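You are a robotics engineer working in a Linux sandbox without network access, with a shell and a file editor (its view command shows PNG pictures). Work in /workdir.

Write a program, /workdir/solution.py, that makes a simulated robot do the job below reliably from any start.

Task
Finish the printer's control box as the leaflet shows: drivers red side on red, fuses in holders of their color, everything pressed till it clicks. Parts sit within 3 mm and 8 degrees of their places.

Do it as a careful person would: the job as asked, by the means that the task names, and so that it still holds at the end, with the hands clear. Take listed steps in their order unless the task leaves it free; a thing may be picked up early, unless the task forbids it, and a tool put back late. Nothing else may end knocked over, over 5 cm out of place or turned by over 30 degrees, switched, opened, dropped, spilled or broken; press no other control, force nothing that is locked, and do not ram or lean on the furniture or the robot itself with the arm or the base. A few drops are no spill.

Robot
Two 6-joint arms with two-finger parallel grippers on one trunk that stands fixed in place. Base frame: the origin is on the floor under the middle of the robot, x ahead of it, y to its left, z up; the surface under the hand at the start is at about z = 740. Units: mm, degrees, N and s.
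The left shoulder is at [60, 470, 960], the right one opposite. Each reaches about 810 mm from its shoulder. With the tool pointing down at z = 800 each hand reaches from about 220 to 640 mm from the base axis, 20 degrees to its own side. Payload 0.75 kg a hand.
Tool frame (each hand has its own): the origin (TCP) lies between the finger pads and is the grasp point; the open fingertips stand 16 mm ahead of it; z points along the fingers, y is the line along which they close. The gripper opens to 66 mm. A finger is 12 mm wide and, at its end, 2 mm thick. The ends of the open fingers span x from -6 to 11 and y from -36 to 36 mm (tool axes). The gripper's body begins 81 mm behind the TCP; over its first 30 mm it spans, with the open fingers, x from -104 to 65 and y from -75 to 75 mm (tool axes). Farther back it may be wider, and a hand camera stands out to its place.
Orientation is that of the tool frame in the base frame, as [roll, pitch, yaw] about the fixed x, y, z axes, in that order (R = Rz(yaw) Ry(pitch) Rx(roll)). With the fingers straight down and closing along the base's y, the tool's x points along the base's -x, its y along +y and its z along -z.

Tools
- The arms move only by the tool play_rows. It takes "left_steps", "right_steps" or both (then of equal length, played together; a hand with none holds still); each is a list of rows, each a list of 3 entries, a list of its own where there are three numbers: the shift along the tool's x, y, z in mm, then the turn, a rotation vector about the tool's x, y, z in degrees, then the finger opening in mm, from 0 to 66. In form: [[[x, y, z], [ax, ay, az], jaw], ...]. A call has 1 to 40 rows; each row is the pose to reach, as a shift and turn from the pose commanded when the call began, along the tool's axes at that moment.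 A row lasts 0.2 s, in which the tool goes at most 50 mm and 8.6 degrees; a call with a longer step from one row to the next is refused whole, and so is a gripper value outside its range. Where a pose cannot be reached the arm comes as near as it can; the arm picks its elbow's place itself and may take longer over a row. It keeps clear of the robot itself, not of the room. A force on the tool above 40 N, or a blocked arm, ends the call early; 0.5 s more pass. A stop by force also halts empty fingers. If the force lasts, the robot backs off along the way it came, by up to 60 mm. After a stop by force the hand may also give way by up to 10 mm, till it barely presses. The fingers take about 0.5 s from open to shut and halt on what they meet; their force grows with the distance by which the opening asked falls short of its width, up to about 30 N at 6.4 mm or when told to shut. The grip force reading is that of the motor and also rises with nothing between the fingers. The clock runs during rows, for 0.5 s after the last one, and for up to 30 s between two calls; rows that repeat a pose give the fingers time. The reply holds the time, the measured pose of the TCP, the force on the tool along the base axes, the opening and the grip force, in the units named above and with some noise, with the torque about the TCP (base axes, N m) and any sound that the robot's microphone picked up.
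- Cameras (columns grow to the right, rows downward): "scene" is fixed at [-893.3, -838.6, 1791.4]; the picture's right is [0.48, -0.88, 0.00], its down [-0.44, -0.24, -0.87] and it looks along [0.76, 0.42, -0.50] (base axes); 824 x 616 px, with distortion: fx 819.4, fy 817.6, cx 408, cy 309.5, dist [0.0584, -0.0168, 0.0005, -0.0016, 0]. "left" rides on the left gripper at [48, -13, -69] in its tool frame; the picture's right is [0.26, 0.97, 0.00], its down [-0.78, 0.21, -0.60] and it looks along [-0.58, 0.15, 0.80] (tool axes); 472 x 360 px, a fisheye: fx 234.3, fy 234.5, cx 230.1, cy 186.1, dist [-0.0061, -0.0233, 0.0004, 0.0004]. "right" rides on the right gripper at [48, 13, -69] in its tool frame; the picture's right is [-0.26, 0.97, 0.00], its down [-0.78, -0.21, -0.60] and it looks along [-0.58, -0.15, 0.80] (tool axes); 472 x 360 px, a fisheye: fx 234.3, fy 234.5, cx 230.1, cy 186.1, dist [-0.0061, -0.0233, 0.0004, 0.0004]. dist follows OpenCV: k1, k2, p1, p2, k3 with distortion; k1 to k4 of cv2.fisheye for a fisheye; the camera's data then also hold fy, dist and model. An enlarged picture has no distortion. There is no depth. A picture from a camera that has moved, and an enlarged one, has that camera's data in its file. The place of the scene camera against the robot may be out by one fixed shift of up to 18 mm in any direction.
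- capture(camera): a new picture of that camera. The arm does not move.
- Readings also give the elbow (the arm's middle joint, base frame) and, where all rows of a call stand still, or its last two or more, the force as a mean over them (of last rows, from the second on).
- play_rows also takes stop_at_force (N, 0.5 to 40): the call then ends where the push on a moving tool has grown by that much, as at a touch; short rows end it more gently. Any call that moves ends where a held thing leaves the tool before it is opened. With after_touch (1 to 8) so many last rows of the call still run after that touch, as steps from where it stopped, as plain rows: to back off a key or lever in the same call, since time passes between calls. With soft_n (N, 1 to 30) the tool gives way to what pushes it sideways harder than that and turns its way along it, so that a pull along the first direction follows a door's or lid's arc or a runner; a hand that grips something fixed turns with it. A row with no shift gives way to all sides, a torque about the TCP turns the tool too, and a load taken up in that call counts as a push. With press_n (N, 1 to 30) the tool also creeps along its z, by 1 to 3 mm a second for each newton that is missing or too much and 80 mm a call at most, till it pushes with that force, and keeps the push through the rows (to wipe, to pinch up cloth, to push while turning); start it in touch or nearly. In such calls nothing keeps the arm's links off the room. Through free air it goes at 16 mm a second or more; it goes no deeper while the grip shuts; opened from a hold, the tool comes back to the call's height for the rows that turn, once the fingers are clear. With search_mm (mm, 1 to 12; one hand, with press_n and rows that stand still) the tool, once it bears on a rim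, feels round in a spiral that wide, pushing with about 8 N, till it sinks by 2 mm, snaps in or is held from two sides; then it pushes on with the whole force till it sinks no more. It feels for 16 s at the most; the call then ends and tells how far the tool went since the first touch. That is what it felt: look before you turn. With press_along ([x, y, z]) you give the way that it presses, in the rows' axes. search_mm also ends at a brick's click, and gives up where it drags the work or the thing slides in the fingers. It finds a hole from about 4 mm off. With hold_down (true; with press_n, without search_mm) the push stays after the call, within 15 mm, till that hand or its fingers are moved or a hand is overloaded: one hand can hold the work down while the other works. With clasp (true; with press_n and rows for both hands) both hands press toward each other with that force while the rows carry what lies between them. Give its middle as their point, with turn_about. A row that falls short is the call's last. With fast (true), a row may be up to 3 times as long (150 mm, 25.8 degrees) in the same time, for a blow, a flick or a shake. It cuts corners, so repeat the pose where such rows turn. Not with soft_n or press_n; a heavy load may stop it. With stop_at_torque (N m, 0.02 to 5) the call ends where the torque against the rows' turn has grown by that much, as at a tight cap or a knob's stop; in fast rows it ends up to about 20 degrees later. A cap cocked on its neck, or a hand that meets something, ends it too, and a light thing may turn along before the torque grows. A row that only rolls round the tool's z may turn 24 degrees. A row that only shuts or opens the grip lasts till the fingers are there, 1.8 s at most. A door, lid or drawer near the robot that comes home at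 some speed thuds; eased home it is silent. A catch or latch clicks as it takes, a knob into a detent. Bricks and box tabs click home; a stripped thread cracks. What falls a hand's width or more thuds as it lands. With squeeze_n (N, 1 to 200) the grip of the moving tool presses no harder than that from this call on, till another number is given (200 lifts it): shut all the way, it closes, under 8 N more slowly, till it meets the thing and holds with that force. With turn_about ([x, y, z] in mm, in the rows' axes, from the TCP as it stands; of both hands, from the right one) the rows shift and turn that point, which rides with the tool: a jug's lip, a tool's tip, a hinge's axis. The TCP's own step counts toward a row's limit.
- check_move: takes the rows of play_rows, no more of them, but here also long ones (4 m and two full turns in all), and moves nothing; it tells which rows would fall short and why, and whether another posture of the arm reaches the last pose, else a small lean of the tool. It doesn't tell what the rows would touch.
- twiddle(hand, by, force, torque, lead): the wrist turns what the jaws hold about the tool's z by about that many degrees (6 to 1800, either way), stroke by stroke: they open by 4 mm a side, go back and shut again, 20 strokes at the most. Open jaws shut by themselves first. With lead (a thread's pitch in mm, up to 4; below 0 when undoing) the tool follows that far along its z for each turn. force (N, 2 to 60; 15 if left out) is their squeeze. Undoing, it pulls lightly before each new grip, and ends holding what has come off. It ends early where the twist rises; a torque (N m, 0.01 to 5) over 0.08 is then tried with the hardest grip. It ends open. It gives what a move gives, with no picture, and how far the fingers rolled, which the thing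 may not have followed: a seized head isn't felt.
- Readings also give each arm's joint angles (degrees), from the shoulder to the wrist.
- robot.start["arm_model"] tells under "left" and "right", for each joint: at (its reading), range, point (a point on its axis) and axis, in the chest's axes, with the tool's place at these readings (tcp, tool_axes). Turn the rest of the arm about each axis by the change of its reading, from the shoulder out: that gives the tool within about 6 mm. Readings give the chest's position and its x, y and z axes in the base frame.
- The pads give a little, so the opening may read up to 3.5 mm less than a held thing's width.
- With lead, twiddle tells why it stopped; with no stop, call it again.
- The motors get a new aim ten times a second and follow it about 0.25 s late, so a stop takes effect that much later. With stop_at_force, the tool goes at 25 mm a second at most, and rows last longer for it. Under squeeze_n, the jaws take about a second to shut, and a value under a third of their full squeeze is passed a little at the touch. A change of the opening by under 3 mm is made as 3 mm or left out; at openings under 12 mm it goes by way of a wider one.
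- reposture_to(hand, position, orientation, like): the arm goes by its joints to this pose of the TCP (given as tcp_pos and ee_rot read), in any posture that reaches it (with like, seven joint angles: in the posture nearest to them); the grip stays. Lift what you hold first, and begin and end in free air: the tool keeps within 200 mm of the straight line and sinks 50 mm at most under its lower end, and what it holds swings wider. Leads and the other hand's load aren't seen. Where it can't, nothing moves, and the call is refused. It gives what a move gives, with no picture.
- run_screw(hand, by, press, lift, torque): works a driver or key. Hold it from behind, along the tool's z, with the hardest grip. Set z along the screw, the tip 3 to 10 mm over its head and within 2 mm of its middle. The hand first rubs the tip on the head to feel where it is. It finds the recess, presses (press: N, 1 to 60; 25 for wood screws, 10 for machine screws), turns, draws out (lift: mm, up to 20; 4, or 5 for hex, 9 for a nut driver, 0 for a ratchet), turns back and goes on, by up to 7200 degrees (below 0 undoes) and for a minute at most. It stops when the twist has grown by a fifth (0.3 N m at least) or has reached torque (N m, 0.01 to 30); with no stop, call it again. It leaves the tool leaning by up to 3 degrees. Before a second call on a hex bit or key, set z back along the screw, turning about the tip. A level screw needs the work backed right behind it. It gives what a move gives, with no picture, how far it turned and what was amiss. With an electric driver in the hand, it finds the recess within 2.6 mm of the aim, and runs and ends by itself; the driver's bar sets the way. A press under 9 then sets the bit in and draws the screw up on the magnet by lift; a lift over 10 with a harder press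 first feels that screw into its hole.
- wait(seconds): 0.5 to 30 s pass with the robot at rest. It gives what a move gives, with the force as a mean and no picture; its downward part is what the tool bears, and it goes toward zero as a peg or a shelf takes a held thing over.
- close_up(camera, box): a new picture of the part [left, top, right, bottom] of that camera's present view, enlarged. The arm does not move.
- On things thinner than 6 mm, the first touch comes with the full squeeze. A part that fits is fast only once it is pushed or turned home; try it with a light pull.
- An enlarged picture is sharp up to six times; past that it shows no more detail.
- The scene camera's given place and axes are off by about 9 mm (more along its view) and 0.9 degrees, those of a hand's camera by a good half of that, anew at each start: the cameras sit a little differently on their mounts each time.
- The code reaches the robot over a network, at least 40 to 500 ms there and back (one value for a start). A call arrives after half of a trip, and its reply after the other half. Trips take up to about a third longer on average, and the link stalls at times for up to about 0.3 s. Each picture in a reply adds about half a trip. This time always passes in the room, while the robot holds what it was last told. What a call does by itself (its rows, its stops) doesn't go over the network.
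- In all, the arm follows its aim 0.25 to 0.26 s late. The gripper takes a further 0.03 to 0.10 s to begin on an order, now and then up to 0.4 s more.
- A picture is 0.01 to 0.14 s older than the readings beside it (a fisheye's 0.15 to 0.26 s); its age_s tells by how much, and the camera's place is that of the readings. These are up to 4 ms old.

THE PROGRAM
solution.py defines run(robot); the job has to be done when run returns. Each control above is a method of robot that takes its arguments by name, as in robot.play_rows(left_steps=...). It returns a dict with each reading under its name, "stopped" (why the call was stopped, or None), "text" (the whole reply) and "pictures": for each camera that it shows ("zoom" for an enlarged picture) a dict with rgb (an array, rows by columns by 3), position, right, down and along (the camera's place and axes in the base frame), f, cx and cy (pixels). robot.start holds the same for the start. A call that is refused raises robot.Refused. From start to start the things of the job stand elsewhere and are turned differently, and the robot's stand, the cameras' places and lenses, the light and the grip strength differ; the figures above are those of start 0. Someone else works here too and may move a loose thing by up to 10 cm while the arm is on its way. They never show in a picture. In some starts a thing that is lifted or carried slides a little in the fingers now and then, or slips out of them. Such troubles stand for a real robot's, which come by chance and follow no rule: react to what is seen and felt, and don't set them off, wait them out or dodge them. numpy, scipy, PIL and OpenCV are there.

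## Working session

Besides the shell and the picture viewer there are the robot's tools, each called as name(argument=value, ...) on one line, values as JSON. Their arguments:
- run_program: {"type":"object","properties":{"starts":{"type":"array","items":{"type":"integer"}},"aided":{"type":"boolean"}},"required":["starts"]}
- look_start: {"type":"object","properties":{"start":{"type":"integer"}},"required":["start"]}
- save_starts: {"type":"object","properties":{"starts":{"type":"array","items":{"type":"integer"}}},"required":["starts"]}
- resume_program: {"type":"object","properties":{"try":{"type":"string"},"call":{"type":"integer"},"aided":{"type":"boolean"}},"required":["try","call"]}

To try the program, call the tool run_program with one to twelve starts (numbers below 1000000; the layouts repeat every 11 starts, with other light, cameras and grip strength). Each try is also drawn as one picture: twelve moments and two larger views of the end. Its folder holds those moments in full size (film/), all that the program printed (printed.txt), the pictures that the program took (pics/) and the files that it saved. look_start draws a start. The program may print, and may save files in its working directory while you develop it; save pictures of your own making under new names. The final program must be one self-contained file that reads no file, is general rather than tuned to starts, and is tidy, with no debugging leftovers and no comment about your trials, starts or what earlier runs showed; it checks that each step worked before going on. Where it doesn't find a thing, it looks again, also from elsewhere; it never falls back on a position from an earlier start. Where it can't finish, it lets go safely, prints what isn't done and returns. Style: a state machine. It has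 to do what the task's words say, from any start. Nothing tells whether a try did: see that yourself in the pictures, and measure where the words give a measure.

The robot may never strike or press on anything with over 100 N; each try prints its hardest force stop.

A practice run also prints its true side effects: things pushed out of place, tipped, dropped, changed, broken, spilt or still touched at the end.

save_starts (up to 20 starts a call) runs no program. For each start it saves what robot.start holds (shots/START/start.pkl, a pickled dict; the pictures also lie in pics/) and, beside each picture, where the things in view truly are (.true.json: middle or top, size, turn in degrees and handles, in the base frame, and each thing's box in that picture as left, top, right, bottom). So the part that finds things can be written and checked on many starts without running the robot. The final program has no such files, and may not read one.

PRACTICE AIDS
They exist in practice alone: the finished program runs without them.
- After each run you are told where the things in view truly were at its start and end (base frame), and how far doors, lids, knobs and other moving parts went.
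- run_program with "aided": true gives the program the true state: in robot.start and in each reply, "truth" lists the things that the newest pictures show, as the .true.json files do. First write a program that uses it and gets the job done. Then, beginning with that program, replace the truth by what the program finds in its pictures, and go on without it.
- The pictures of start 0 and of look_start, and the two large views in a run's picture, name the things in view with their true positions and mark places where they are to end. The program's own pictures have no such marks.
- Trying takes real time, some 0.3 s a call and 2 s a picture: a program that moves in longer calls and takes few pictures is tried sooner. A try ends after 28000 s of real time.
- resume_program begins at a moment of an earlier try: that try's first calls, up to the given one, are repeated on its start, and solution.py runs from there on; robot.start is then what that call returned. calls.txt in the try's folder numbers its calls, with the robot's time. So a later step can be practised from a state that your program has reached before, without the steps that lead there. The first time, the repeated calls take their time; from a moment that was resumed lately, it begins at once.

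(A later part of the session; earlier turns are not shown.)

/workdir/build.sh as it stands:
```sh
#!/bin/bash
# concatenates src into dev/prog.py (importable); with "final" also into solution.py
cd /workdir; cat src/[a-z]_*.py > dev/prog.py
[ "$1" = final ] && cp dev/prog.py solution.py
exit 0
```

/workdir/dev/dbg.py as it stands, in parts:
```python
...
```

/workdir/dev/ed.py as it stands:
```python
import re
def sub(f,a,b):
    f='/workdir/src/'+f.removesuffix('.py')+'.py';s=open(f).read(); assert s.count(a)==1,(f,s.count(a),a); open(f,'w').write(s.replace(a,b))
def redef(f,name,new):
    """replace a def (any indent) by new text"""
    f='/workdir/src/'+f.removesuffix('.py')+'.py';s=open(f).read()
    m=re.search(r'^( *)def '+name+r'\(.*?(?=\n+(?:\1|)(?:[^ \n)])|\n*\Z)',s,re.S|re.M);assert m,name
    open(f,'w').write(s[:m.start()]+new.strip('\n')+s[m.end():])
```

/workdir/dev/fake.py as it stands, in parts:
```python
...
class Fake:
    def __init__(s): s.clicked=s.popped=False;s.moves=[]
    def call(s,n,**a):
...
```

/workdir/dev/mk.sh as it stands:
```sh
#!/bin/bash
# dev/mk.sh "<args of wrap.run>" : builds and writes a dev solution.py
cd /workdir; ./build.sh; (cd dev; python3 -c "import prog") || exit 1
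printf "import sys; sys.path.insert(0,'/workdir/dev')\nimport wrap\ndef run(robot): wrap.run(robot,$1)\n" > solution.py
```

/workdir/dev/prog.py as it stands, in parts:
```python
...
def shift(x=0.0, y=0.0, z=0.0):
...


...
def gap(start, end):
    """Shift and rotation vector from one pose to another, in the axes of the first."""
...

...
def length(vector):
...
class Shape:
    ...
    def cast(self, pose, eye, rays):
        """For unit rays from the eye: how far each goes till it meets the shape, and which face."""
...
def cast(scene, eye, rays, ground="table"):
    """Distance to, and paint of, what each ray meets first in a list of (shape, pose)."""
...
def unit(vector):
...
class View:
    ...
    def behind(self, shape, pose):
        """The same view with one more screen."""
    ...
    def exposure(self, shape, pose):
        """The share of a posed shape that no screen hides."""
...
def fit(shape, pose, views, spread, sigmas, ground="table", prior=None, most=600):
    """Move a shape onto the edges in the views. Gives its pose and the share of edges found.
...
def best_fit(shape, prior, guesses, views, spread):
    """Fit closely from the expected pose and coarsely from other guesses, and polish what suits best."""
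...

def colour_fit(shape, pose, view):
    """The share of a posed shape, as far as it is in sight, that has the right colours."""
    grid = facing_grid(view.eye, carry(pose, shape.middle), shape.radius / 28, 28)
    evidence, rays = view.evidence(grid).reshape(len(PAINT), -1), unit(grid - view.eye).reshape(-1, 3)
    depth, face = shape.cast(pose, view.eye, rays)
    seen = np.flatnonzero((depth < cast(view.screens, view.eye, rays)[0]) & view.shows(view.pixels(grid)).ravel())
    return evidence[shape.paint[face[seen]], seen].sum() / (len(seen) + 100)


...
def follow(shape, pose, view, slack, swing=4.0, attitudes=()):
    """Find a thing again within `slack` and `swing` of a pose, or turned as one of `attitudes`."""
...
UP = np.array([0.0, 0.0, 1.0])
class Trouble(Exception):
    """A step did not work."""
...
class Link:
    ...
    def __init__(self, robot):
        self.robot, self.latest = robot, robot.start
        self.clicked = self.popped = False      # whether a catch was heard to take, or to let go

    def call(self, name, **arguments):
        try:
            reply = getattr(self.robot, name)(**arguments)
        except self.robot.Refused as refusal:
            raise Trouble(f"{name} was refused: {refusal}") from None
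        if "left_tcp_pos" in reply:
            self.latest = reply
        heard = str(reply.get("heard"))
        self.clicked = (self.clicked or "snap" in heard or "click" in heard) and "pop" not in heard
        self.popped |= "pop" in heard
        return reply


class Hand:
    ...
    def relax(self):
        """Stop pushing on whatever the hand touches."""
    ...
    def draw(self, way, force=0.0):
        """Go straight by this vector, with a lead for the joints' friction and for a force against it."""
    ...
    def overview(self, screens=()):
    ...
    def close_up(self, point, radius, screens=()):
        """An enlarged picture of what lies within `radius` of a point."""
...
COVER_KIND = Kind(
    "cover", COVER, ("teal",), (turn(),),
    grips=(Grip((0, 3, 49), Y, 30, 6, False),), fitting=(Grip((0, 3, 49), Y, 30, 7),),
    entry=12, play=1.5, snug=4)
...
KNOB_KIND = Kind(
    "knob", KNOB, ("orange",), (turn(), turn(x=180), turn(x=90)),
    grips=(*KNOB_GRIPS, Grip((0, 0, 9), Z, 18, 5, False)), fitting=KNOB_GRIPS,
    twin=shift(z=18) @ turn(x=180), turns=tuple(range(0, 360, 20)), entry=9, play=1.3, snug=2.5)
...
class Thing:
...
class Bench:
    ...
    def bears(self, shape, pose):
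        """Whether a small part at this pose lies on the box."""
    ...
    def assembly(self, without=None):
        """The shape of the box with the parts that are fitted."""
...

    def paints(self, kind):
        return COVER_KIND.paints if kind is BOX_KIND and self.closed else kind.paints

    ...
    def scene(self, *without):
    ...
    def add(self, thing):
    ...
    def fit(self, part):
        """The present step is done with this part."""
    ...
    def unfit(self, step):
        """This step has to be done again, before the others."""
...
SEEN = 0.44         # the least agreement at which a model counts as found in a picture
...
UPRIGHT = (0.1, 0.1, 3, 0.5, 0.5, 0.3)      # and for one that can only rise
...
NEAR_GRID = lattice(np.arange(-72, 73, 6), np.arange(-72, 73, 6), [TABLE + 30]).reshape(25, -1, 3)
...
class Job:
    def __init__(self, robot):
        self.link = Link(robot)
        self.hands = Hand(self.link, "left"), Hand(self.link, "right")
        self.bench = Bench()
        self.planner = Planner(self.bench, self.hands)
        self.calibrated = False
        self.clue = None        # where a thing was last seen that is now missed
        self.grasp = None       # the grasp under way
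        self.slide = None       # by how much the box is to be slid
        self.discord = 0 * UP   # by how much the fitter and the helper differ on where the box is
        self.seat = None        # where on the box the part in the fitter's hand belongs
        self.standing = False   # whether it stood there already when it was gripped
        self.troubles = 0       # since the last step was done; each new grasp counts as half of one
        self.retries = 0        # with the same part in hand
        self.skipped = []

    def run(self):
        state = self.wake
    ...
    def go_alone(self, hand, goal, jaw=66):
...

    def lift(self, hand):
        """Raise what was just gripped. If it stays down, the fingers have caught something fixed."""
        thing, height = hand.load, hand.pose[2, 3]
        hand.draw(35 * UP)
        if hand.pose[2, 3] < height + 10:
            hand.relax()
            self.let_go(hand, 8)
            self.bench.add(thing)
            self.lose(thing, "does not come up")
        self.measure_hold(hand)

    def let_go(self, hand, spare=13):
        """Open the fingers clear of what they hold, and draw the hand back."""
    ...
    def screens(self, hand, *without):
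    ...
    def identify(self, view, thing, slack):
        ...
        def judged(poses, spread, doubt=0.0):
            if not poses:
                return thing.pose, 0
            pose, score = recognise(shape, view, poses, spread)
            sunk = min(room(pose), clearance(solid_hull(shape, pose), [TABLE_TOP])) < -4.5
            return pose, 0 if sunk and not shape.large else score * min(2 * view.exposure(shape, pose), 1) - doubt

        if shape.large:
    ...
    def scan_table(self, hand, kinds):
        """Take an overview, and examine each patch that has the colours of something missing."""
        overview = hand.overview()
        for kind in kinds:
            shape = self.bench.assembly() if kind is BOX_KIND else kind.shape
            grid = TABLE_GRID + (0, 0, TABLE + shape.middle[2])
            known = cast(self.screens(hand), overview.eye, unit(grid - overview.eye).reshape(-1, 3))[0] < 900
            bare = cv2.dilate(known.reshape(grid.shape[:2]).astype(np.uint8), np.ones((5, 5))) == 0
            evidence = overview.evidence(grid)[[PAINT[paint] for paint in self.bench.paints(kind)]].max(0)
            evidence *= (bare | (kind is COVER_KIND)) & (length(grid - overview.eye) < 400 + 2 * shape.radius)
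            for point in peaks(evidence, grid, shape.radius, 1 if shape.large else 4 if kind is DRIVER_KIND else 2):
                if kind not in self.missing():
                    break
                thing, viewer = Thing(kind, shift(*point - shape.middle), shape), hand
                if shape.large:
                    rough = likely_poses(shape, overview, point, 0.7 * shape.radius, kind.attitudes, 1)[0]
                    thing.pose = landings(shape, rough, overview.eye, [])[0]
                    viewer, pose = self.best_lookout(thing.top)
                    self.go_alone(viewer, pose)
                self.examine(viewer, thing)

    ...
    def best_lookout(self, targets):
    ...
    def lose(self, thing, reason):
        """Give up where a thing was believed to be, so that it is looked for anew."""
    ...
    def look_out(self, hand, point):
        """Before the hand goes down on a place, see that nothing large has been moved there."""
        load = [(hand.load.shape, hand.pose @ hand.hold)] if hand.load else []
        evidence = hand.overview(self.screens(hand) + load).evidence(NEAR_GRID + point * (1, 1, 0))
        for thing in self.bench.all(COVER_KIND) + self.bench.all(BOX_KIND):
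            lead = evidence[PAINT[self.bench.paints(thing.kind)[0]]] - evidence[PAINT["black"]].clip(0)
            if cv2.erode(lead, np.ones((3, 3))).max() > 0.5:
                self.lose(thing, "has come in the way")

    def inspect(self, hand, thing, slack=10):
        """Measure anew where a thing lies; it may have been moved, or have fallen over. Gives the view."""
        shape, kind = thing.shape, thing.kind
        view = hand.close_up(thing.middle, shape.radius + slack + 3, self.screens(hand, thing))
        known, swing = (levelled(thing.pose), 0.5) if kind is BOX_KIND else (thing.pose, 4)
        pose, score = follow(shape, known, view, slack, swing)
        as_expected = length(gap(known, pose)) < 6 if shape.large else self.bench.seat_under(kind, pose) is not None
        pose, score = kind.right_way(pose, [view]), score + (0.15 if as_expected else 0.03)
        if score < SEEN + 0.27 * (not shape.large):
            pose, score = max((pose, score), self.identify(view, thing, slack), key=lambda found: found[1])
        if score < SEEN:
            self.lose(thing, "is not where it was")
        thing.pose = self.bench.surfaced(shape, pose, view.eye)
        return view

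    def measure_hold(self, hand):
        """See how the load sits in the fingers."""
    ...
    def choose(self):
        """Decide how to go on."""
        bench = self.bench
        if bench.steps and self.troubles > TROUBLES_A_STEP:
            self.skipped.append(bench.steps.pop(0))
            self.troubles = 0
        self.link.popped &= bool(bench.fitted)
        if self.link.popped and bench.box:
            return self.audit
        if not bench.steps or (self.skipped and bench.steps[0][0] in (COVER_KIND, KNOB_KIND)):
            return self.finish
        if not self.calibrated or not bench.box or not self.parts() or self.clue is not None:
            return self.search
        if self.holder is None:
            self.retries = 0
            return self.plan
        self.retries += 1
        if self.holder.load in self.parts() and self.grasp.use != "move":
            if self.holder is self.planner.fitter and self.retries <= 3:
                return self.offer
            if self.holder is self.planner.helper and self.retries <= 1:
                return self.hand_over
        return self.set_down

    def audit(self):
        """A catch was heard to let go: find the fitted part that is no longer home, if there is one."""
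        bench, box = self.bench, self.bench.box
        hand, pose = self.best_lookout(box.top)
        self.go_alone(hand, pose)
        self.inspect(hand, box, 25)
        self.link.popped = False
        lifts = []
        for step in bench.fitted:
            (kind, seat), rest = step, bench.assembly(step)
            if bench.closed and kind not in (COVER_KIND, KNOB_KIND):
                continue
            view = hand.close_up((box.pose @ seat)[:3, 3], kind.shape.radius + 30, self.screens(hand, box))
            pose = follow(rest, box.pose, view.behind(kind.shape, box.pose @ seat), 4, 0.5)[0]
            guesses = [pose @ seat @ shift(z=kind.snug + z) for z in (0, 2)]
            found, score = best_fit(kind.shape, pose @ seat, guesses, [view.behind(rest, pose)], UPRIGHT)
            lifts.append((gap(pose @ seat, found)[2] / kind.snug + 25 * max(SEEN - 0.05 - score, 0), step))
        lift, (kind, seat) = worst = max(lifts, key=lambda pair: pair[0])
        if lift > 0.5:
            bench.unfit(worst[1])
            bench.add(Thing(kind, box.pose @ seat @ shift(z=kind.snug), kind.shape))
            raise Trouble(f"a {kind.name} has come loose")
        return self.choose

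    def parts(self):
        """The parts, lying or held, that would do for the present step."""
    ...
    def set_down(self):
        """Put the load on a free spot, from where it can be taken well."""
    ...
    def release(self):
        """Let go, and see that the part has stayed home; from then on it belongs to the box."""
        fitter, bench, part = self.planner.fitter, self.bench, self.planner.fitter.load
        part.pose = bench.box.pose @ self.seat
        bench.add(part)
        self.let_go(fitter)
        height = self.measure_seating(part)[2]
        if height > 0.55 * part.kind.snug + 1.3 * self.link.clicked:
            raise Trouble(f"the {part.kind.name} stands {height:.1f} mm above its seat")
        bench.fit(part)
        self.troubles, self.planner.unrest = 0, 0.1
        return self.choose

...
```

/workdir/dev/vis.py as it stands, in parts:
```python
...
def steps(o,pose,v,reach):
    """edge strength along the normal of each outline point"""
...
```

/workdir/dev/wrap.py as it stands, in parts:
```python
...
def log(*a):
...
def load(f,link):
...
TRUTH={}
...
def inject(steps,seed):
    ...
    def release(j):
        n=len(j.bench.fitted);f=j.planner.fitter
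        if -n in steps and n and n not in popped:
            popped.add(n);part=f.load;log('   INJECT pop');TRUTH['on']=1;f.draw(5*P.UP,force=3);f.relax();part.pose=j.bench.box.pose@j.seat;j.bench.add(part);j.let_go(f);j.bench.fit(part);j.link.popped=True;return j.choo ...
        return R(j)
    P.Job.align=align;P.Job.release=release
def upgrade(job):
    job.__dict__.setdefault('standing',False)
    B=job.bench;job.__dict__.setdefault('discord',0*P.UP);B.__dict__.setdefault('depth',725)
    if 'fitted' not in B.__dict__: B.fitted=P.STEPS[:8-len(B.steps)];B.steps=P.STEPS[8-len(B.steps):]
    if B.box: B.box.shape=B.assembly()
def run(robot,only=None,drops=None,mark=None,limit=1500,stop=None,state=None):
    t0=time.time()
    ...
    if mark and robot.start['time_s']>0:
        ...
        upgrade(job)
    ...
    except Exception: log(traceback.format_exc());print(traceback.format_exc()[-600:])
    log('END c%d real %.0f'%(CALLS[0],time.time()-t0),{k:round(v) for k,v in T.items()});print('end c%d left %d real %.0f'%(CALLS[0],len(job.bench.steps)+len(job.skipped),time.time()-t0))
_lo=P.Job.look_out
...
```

```bash
cd /workdir; f=runs/048_start122/log.txt; n=$(grep -n "^AUDIT" $f | head -1 | cut -d: -f1); sed -n "$((n-14)),$((n+32))p" $f | grep -v "look_out\|audit BOX\|sight_part\|CHOOSE\|^PLAN" | cut -c1-130; echo; for f in runs/04[3458]_*/log.txt; do awk -v f=$f '/^AUDIT/{a=1;printf "\n%s ",substr(f,6,12);next} /^[A-Z]/{a=0} a&&/ fit /{printf "%s/%s ",$5,$8} a&&/^!!/{printf "!!"}' $f; done
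```

```text
   TRUE yellow fuse [348. 216. 865.] yaw -118.0 tilt 67
   #174 c507 hand_over FUSEy 0.59 (351.5 217.8 864.3 | 25.6 -62.7 63.3)
   line_up c509 right miss [ 0.6 -0.3 -0.5 -0.   0.1 -0. ]
   TRUE yellow fuse [350. 216. 865.] yaw -117.0 tilt 67
   glide miss [ 1.  -0.   0.8] dq [ 1  1 -1  1 -1 -2]
   TRUE red fuse [350. 217. 859.] yaw 63.0 tilt 115
   TRUE yellow fuse [351. 217. 864.] yaw -118.0 tilt 67
   close_on failed c511 right miss [-0.2 -2.2  2.   0.2 -0.1 -0.1] w 9.0 F [-3.7 -6.3  2.9] op 22
!! hand_over: the right hand closed to 9.0 mm, not 5.9 mm
RECOVER c511 t1260 real2245
   TRUE red fuse [348. 215. 858.] yaw 63.0 tilt 113
   #175 c515 measure_hold FUSEy 0.52 (348.4 217.3 859.0 | 28.8 -66.4 59.7)
   measure_hold (-3.0 0.3 -2.9 | -2.3 29.6 -3.5) w 17.4
AUDIT c515 t1266 real2258
   TRUE red fuse [313. 426. 998.] yaw -176.0 tilt 32
   TRUE yellow fuse [307. 426. 999.] yaw 4.0 tilt 152
   TRUE yellow fuse [307. 426. 998.] yaw 4.0 tilt 152
   #176 c518 inspect BOX+ 0.73 (325.9 -100.7 739.6 | -0.1 0.0 91.9)
   TRUE red fuse [312. 426. 997.] yaw -176.0 tilt 32
   #178 c519 fit DRIVER 0.75 (305.5 -164.9 796.0 | -0.7 0.5 91.8)
   #180 c520 fit DRIVER 0.63 (304.2 -137.2 797.4 | -0.5 0.4 91.9)
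   TRUE yellow fuse [306. 426. 998.] yaw 4.0 tilt 152
   #182 c521 fit DRIVER 0.71 (303.0 -109.5 794.9 | -0.4 0.3 91.8)
   #184 c522 fit DRIVER 0.70 (301.9 -81.8 793.6 | -0.4 0.3 91.7)
   #186 c523 fit FUSEr 0.30 (300.9 -56.1 787.6 | -0.4 0.3 91.9)
!! audit: a driver has come loose
RECOVER c523 t1279 real2314
   TRUE yellow fuse [306. 426. 997.] yaw 4.0 tilt 151
   #187 c525 measure_hold FUSEy 0.64 (310.8 424.8 1000.0 | 178.8 -29.5 -177.3)
   measure_hold (-2.9 0.3 -3.0 | -1.1 28.9 -2.4) w 17.4
SET_DOWN c525 t1291 real2320
   TRUE red fuse [385. 410. 805.] yaw 172.0 tilt 39
   TRUE yellow fuse [379. 411. 806.] yaw -9.0 tilt 145
   #188 c528 measure_hold FUSEy 0.53 (383.7 409.5 808.4 | -179.6 -36.2 169.9)
   measure_hold (-2.9 0.2 -3.1 | -0.7 28.8 -2.0) w 17.4
   TRUE red fuse [385. 406. 755.] yaw 171.0 tilt 38
   TRUE yellow fuse [380. 407. 756.] yaw -9.0 tilt 145
   TRUE red fuse [389. 404. 762.] yaw 171.0 tilt 38
   TRUE yellow fuse [384. 405. 763.] yaw -9.0 tilt 146


043_start79/ 0.72/794.7 0.75/794.5 0.69/795.5 !!
043_start81/ 0.59/796.4 0.64/795.3 0.65/796.8 !!
043_start81/ 0.68/796.0 0.66/796.2 0.57/796.7 0.67/797.2 0.19/797.6 !!
043_start82/ 0.70/795.9 0.73/796.2 0.69/795.5 
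043_start86/ 0.74/796.5 0.73/796.4 0.62/794.7 0.72/794.9 
043_start87/ 0.68/797.2 0.70/797.0 0.74/796.5 
043_start87/ 0.68/797.7 0.77/797.2 0.76/797.7 0.75/797.2 0.20/801.5 0.67/797.2 !!
043_start88/ 0.72/795.1 0.64/794.3 0.72/794.8 !!
048_start112 0.26/791.5 0.76/796.0 0.68/795.1 0.73/796.1 
048_start122 0.75/796.0 0.63/797.4 0.71/794.9 0.70/793.6 0.30/787.6 !!
```

```bash
cd /workdir; f=runs/048_start122/log.txt; grep -n "TRUE red\|^RELEASE\|^AUDIT\|plan .*fuse\|heard pop" $f | tail -22 | cut -c1-110; ls runs/048_start122/ runs/048_start122/film | tr '\n' ' '
```

```text
414:   plan left pass yellow fuse (298.2 79.7 741.2 | -179.3 8.0 -166.1) tilt 8 skew 0 w 18.4 32.4 slide None
426:   plan right move yellow fuse (533.3 -66.1 742.0 | -177.5 16.0 -138.5) tilt 16 skew 0 w 19.2 33.2 slide N
445:   plan left pass yellow fuse (320.9 88.3 742.5 | -178.3 16.0 179.1) tilt 16 skew 0 w 18.4 32.4 slide None
481:   plan left pass yellow fuse (305.6 -57.4 794.7 | -179.2 32.0 90.1) tilt 32 skew 0 w 18.4 32.4 slide None
497:   TRUE red fuse [302. -55. 822.] yaw 90.0 tilt 0
499:   c503 heard pop
504:   TRUE red fuse [347. 215. 857.] yaw 66.0 tilt 111
510:   TRUE red fuse [350. 217. 859.] yaw 63.0 tilt 115
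515:   TRUE red fuse [348. 215. 858.] yaw 63.0 tilt 113
519:AUDIT c515 t1266 real2258
520:   TRUE red fuse [313. 426. 998.] yaw -176.0 tilt 32
524:   TRUE red fuse [312. 426. 997.] yaw -176.0 tilt 32
543:   TRUE red fuse [385. 410. 805.] yaw 172.0 tilt 39
548:   TRUE red fuse [385. 406. 755.] yaw 171.0 tilt 38
550:   TRUE red fuse [389. 404. 762.] yaw 171.0 tilt 38
553:   TRUE red fuse [388. 405. 748.] yaw 171.0 tilt 38
556:   TRUE red fuse [390. 404. 743.] yaw 171.0 tilt 88
585:RELEASE c558 t1362 real2452
592:   plan left pass yellow fuse (381.2 405.7 740.9 | 178.1 0.0 170.6) tilt 2 skew 0 w 18.4 32.4 slide None
639:RELEASE c606 t1479 real2685
685:RELEASE c646 t1563 real2833
838:RELEASE c778 t1907 real3627
runs/048_start122/: calls.txt film film.png log.txt marks ov pics printed.txt rec solution.py  runs/048_start122/film: 00_0s.png 01_56s.png 02_114s.png 03_182s.png 04_291s.png 05_456s.png 06_636s.png 07_836s.png 08_1031s.png 09_1279s.png 10_1579s.png 11_1927s.png 
```

View /workdir/runs/048_start122/film.png

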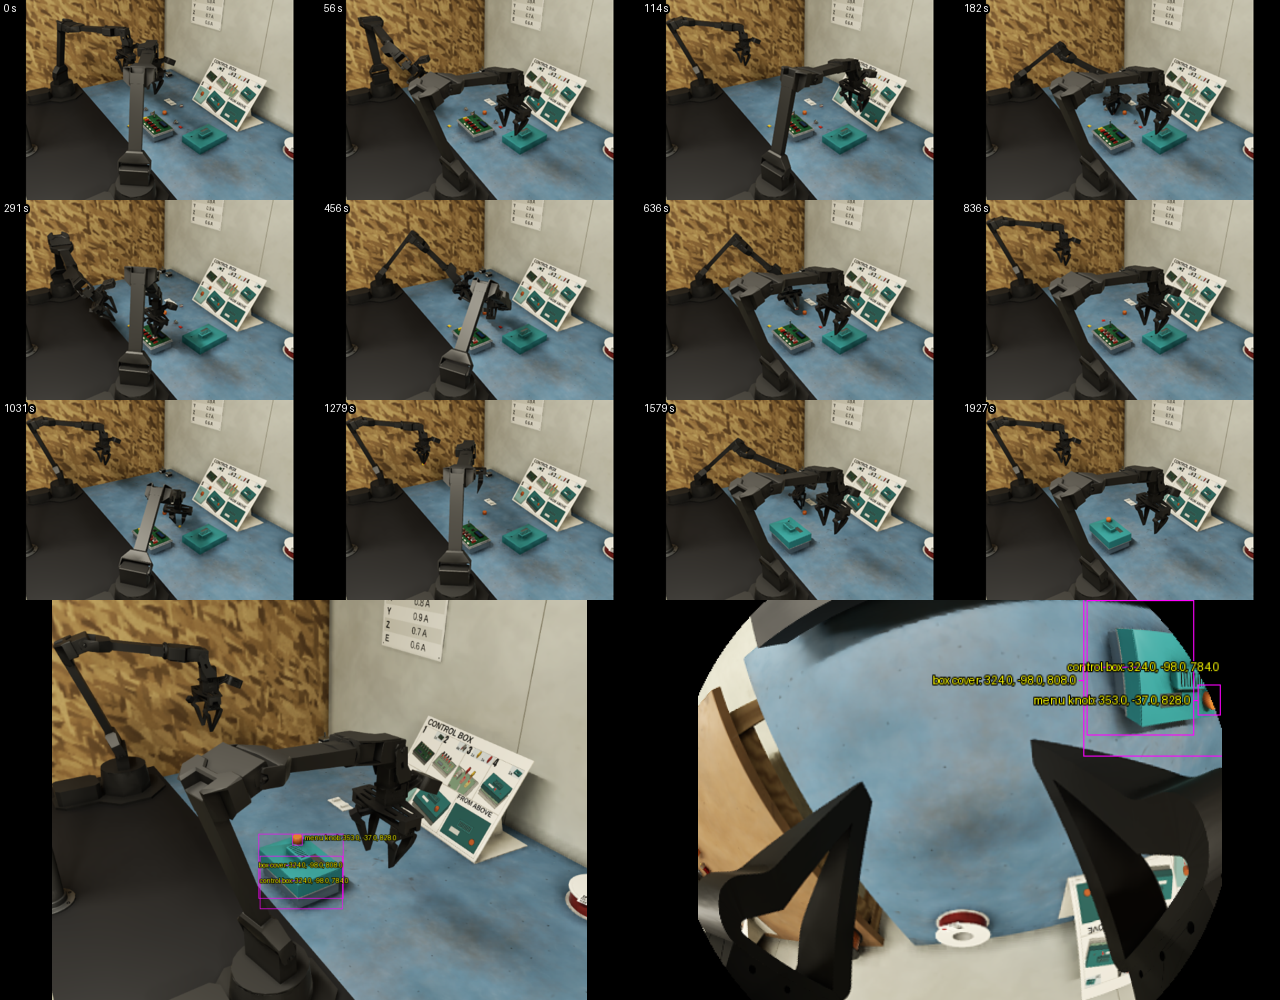

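```bash
cd /workdir; grep -h " heard " runs/0{38,43,44,45,48}_*/log.txt | sed 's/.* heard //' | sort | uniq -c; for f in runs/0{36,38,43,48}_*/log.txt; do echo -n "$(echo $f | cut -c6-8,15-17 | tr -d /):$(( $(grep -c 'heard.*snap' $f) - $(grep -c 'heard.*pop' $f) ))/$(grep -c 'heard.*pop' $f) "; done; echo; f=runs/048_start117/log.txt; n=$(grep -n "come in the way" $f | head -1 | cut -d: -f1); sed -n "$((n-5)),$((n+8))p" $f | cut -c1-130; ls runs/048_start117/pics | tail -3; grep -n "heard" runs/039_start67/calls.txt | head -3;  sed -n 1,3p runs/039_start67/calls.txt | cut -c1-200
```

```text
      7 pop
    290 snap
      4 thud
03633:8/0 03634:8/0 03635:8/0 03636:8/0 03637:4/1 03638:6/0 03639:6/0 03640:3/0 03641:8/0 03642:8/0 03643:6/1 03855:8/0 03856:8/0 03857:8/0 03858:8/0 03859:8/0 03860:8/0 03861:8/0 03862:8/0 03863:8/0 03864:8/0 03865:8/0 03866:8/0 04379:8/0 04380:8/0 04381:8/2 04382:5/0 04383:8/0 04384:5/0 04385:5/0 04386:7/1 04387:5/1 04388:5/1 04389:8/0 048112:7/1 048113:8/0 048114:8/0 048115:8/0 048116:8/0 048117:8/0 048118:8/0 048119:8/0 048120:8/0 048121:8/0 048122:7/1 
PLAN c640 t1505 real2844
   plan right move cover (608.4 -141.7 780.5 | 179.2 24.0 -176.1) tilt 24 skew 0 w 30 44.0 slide None
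PICK c640 t1505 real2844
   #231 c643 inspect COVER 0.75 (596.3 -143.7 738.5 | -0.3 0.2 4.2)
   look_out c644 0.00/0 0.80/34
!! pick: the box has come in the way
RECOVER c644 t1519 real2864
CHOOSE c646 t1523 real2867
SEARCH c646 t1523 real2867
   #232 c651 identify BOX+ 0.63 (447.1 225.0 738.5 | -0.2 -0.2 157.7)
   #233 c651 identify BOX+ 0.63 (447.1 224.9 738.4 | -0.1 -0.1 157.7)
CHOOSE c651 t1534 real2886
PLAN c651 t1534 real2886
   plan right move cover (598.7 -140.3 782.0 | -179.7 24.0 -175.7) tilt 24 skew 0 w 30 44.0 slide None
862_zoom.png
863_zoom.json
863_zoom.png
1 0.9 s reposture_to
2 1.8 s reposture_to
3 5.5 s play_rows
```

```bash
cd /workdir; sed -n 642,645p runs/048_start117/calls.txt; ls runs/048_start117/pics | grep -v json | awk -F_ '$1>680 && $1<705' | tr '\n' ' '; python3 - <<'E'
import re,glob,numpy as np
v=[]
for f in glob.glob('/workdir/runs/04[2-8]_*/log.txt'):
    for l in open(f):
        if l.startswith('   look_out c'):
            for k,x in enumerate(l.split()[2:]): v.append((float(x.split('/')[0]),k,f[14:27],l.split()[1],x))
v.sort(reverse=True);print(len(v));[print(x) for x in v[:12]]
E
```

```text
642 1519.1 s play_rows
643 1519.2 s close_up
644 1519.9 s capture
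645 1521.5 s wait
684_zoom.png 685_zoom.png 687_zoom.png 688_zoom.png 694_zoom.png 695_zoom.png 701_zoom.png 702_zoom.png 2169
(1.0, 1, '043_start81/l', 'c501', '1.00/110')
(1.0, 0, '044_start98/l', 'c279', '1.00/88')
(1.0, 0, '044_start95/l', 'c643', '1.00/34')
(1.0, 0, '042_start76/l', 'c68', '1.00/90')
(0.8, 1, '048_start117/', 'c644', '0.80/34')
(0.56, 0, '044_start96/l', 'c448', '0.56/11')
(0.5, 1, '045_start102/', 'c454', '0.50/9')
(0.27, 1, '048_start117/', 'c655', '0.27/19')
(0.13, 0, '044_start96/l', 'c441', '0.13/12')
(0.12, 1, '048_start122/', 'c191', '0.12/0')
(0.12, 0, '044_start96/l', 'c433', '0.12/18')
(0.08, 0, '044_start99/l', 'c134', '0.08/0')
```

```bash
cd /workdir; ls runs/048_start117/pics | grep -v json | grep -v zoom | tail -12 | tr '\n' ' '; python3 - <<'E'
import glob,json,cv2,numpy as np
fs=[f for f in sorted(glob.glob('/workdir/runs/048_start117/pics/*_right.json'))]
c=[(f,np.round(json.load(open(f))['position'])) for f in fs]
c=[x for x in c if x[1][0]>500 and abs(x[1][1]+140)<80 and x[1][2]<950];print(c)
cv2.imwrite('/tmp/m.png',np.hstack([cv2.imread(f.replace('.json','.png')) for f,_ in c[:2]]))
E
```

```text
650_right.png 706_right.png 711_left.png 717_right.png 727_right.png 738_left.png 774_right.png 784_right.png 794_left.png 816_left.png 826_left.png 835_left.png [('/workdir/runs/048_start117/pics/706_right.json', array([ 515., -138.,  874.])), ('/workdir/runs/048_start117/pics/717_right.json', array([ 506., -135.,  881.]))]
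```

View /tmp/m.png

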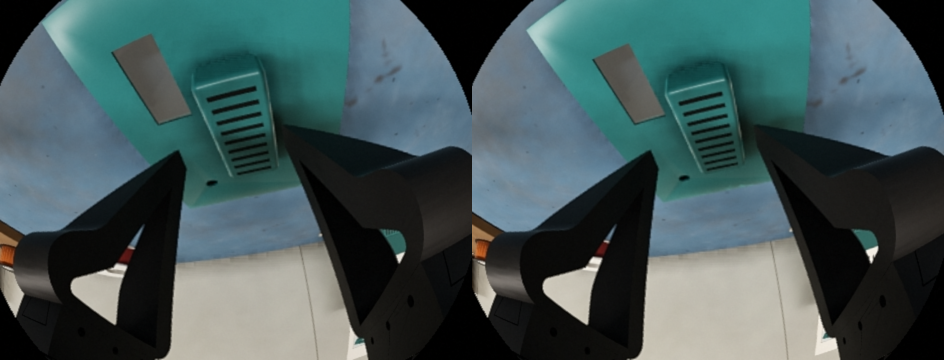

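```bash
cd /workdir; cp -r src src_048; cd dev; python3 - <<'E'
from ed import *
sub('d_arm',"""        self.clicked = self.popped = False      # whether a catch was heard to take, or to let go
""","""        self.clicked = False    # whether a catch was heard to take
        self.catches = 0        # how many were heard to take, less those that were heard to let go
""")
sub('d_arm',"""        self.clicked = (self.clicked or "snap" in heard or "click" in heard) and "pop" not in heard
        self.popped |= "pop" in heard
""","""        taken, freed = heard.count("snap") + heard.count("click"), heard.count("pop")
        self.clicked = (self.clicked or taken > 0) and not freed
        self.catches += taken - freed
""")
sub('c_vision',"""def colour_fit(shape""",'''def uncovered(scene, eye, grid):
    """Which points of a grid, seen from the eye, have nothing of a scene in front of them or just behind."""
    return cast(scene, eye, unit(grid - eye).reshape(-1, 3))[0].reshape(grid.shape[:2]) > 900


def colour_fit(shape''')
sub('g_job',"""            known = cast(self.screens(hand), overview.eye, unit(grid - overview.eye).reshape(-1, 3))[0] < 900
            bare = cv2.dilate(known.reshape(grid.shape[:2]).astype(np.uint8), np.ones((5, 5))) == 0
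""","""            bare = cv2.erode(uncovered(self.screens(hand), overview.eye, grid).astype(np.uint8), np.ones((5, 5))) > 0
""")
sub('g_job',"""        evidence = hand.overview(self.screens(hand) + load).evidence(NEAR_GRID + point * (1, 1, 0))
""","""        view, grid = hand.overview(self.screens(hand) + load), NEAR_GRID + point * (1, 1, 0)
        evidence = view.evidence(grid) * uncovered(self.bench.scene(), view.eye, grid)
""")
sub('e_bench',"""    def paints(self, kind):""",'''    def is_fitted(self, kind, pose):
        """Whether such a part, seen at this pose, is just one of those that are fitted."""
        seats = [self.box.pose @ seat for other, seat in self.fitted if other is kind and self.box]
        return pose[2, 2] > 0.9 and any(length((pose - seat)[:2, 3]) < 12 for seat in seats)

    def paints(self, kind):''')
sub('g_job',"""            return pose, 0 if sunk and not shape.large else score * min(2 * view.exposure(shape, pose), 1) - doubt
""","""            if (sunk and not shape.large) or self.bench.is_fitted(thing.kind, pose):
                return pose, 0
            return pose, score * min(2 * view.exposure(shape, pose), 1) - doubt
""")
sub('g_job',"""        if score < SEEN:
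            self.lose(thing, "is not""","""        if score < SEEN or self.bench.is_fitted(kind, pose):
            self.lose(thing, "is not""")
sub('g_job',"""        self.link.popped &= bool(bench.fitted)
        if self.link.popped and bench.box:
""","""        if self.link.catches < len(bench.fitted) and bench.box:
""")
sub('g_job',"""        self.skipped = []
""","""        self.skipped = []
        self.firm = []          # the steps that were pressed again since the last click, and were home already
""")
sub('g_job',"""        bench.fit(part)
""","""        self.firm = [] if self.link.clicked else self.firm + bench.steps[:1]
        bench.fit(part)
""")
redef('g_job','audit','''
    def audit(self):
        """Fewer catches hold than parts were fitted: take up the step again whose part is gone, or stands highest."""
        bench, box = self.bench, self.bench.box
        hand, pose = self.best_lookout(box.top)
        self.go_alone(hand, pose)
        self.inspect(hand, box, 25)
        doubts = []
        for step in bench.fitted:
            (kind, seat), rest = step, bench.assembly(step)
            if any(step is other for other in self.firm) or (bench.closed and kind not in (COVER_KIND, KNOB_KIND)):
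                continue
            view = hand.close_up((box.pose @ seat)[:3, 3], kind.shape.radius + 30, self.screens(hand, box))
            pose = follow(rest, box.pose, view.behind(kind.shape, box.pose @ seat), 4, 0.5)[0]
            guesses = [pose @ seat @ shift(z=kind.snug + z) for z in (0, 2)]
            found, score = best_fit(kind.shape, pose @ seat, guesses, [view.behind(rest, pose)], UPRIGHT)
            doubts.append((max(gap(pose @ seat, found)[2], 0) + 100 * max(SEEN - score, 0), step))
        if not doubts:
            self.link.catches = len(bench.fitted)
            return self.choose
        kind, seat = step = max(doubts, key=lambda pair: pair[0])[1]
        bench.unfit(step)
        bench.add(Thing(kind, box.pose @ seat @ shift(z=kind.snug), kind.shape))
        raise Trouble(f"a {kind.name} may have come loose")
''')
redef('g_job','lift','''
    def lift(self, hand):
        """Raise what was just gripped. If it stays down on the box, the fingers have caught the box too."""
        thing, height = hand.load, hand.pose[2, 3]
        hand.draw(35 * UP)
        if hand.pose[2, 3] < height + 10 and self.bench.bears(thing.shape, thing.pose):
            hand.relax()
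            self.let_go(hand, 8)
            self.bench.add(thing)
            self.lose(thing, "does not come up")
        self.measure_hold(hand)
''')
s=open('wrap.py').read()
s=s.replace("j.bench.fit(part);j.link.popped=True;return j.choose","j.bench.fit(part);return j.choose")
s=s.replace("    job.__dict__.setdefault('standing',False)\n","    job.__dict__.setdefault('standing',False);job.__dict__.setdefault('firm',[])\n    if not getattr(job.link,'catches',0): job.link.catches=len(job.bench.fitted)\n")
s=s.replace("print('end c%d left %d real %.0f'%(CALLS[0],len(job.bench.steps)+len(job.skipped),time.time()-t0))","print('end c%d left %d catches %d real %.0f'%(CALLS[0],len(job.bench.steps)+len(job.skipped),job.link.catches,time.time()-t0))")
open('wrap.py','w').write(s)
E
sed -i 's/s.clicked=s.popped=False;/s.clicked=False;s.catches=99;/' fake.py; cd ..; ./build.sh; awk 'length>120' dev/prog.py; grep -n "popped" dev/prog.py; sed -n '/def choose/,/def audit/p' src/g_job.py
```

```text
    def choose(self):
        """Decide how to go on."""
        bench = self.bench
        if bench.steps and self.troubles > TROUBLES_A_STEP:
            self.skipped.append(bench.steps.pop(0))
            self.troubles = 0
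        if self.link.catches < len(bench.fitted) and bench.box:
            return self.audit
        if not bench.steps or (self.skipped and bench.steps[0][0] in (COVER_KIND, KNOB_KIND)):
            return self.finish
        if not self.calibrated or not bench.box or not self.parts() or self.clue is not None:
            return self.search
        if self.holder is None:
            self.retries = 0
            return self.plan
        self.retries += 1
        if self.holder.load in self.parts() and self.grasp.use != "move":
            if self.holder is self.planner.fitter and self.retries <= 3:
                return self.offer
            if self.holder is self.planner.helper and self.retries <= 1:
                return self.hand_over
        return self.set_down

    def audit(self):
```

```bash
cd /workdir/dev; python3 - <<'E'
from ed import *
sub('g_job',"""            doubts.append((max(gap(pose @ seat, found)[2], 0) + 100 * max(SEEN - score, 0), step))
        if not doubts:
            self.link.catches = len(bench.fitted)
            return self.choose
        kind, seat = step = max(doubts, key=lambda pair: pair[0])[1]
        bench.unfit(step)
        bench.add(Thing(kind, box.pose @ seat @ shift(z=kind.snug), kind.shape))
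        raise Trouble(f"a {kind.name} may have come loose")
""","""            doubts.append((score < SEEN, gap(pose @ seat, found)[2] - 10 * score, step))
        if not doubts:
            print("A catch was heard to let go, but all that can be seen is home.")
            self.link.catches = len(bench.fitted)
            return self.choose
        gone, _, step = max(doubts, key=lambda doubt: doubt[:2])
        part = Thing(step[0], box.pose @ step[1] @ shift(z=step[0].snug), step[0].shape)
        bench.unfit(step)
        bench.add(part)
        if gone:
            self.lose(part, "has left its seat")
        return self.choose
""")
sub('g_job',"""        if self.link.catches < len(bench.fitted) and bench.box:
            return self.audit
""","""        if self.link.catches < len(bench.fitted) and bench.box:
            return self.set_down if self.holder else self.audit
""")
s=open('wrap.py').read()
s=s.replace("""        return R(j)
""","""        if -n-10 in steps and n+10 not in popped:
            popped.add(n+10);part=f.load;log('   INJECT pull out');TRUTH['on']=1;f.draw(40*P.UP,force=10);j.slide=None;j.set_down();j.bench.fit(part);return j.choose
        return R(j)
""")
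open('wrap.py','w').write(s)
E
cd ..
dev/mk.sh "limit=1300,drops=[[-1,-13,3,5,-6],[-12,-3,3,-14,5],[1,-2,3,-5,-7],[-10,2,3,-15,-17]]"; awk 'length>120' dev/prog.py
```

```text
(no output)
```

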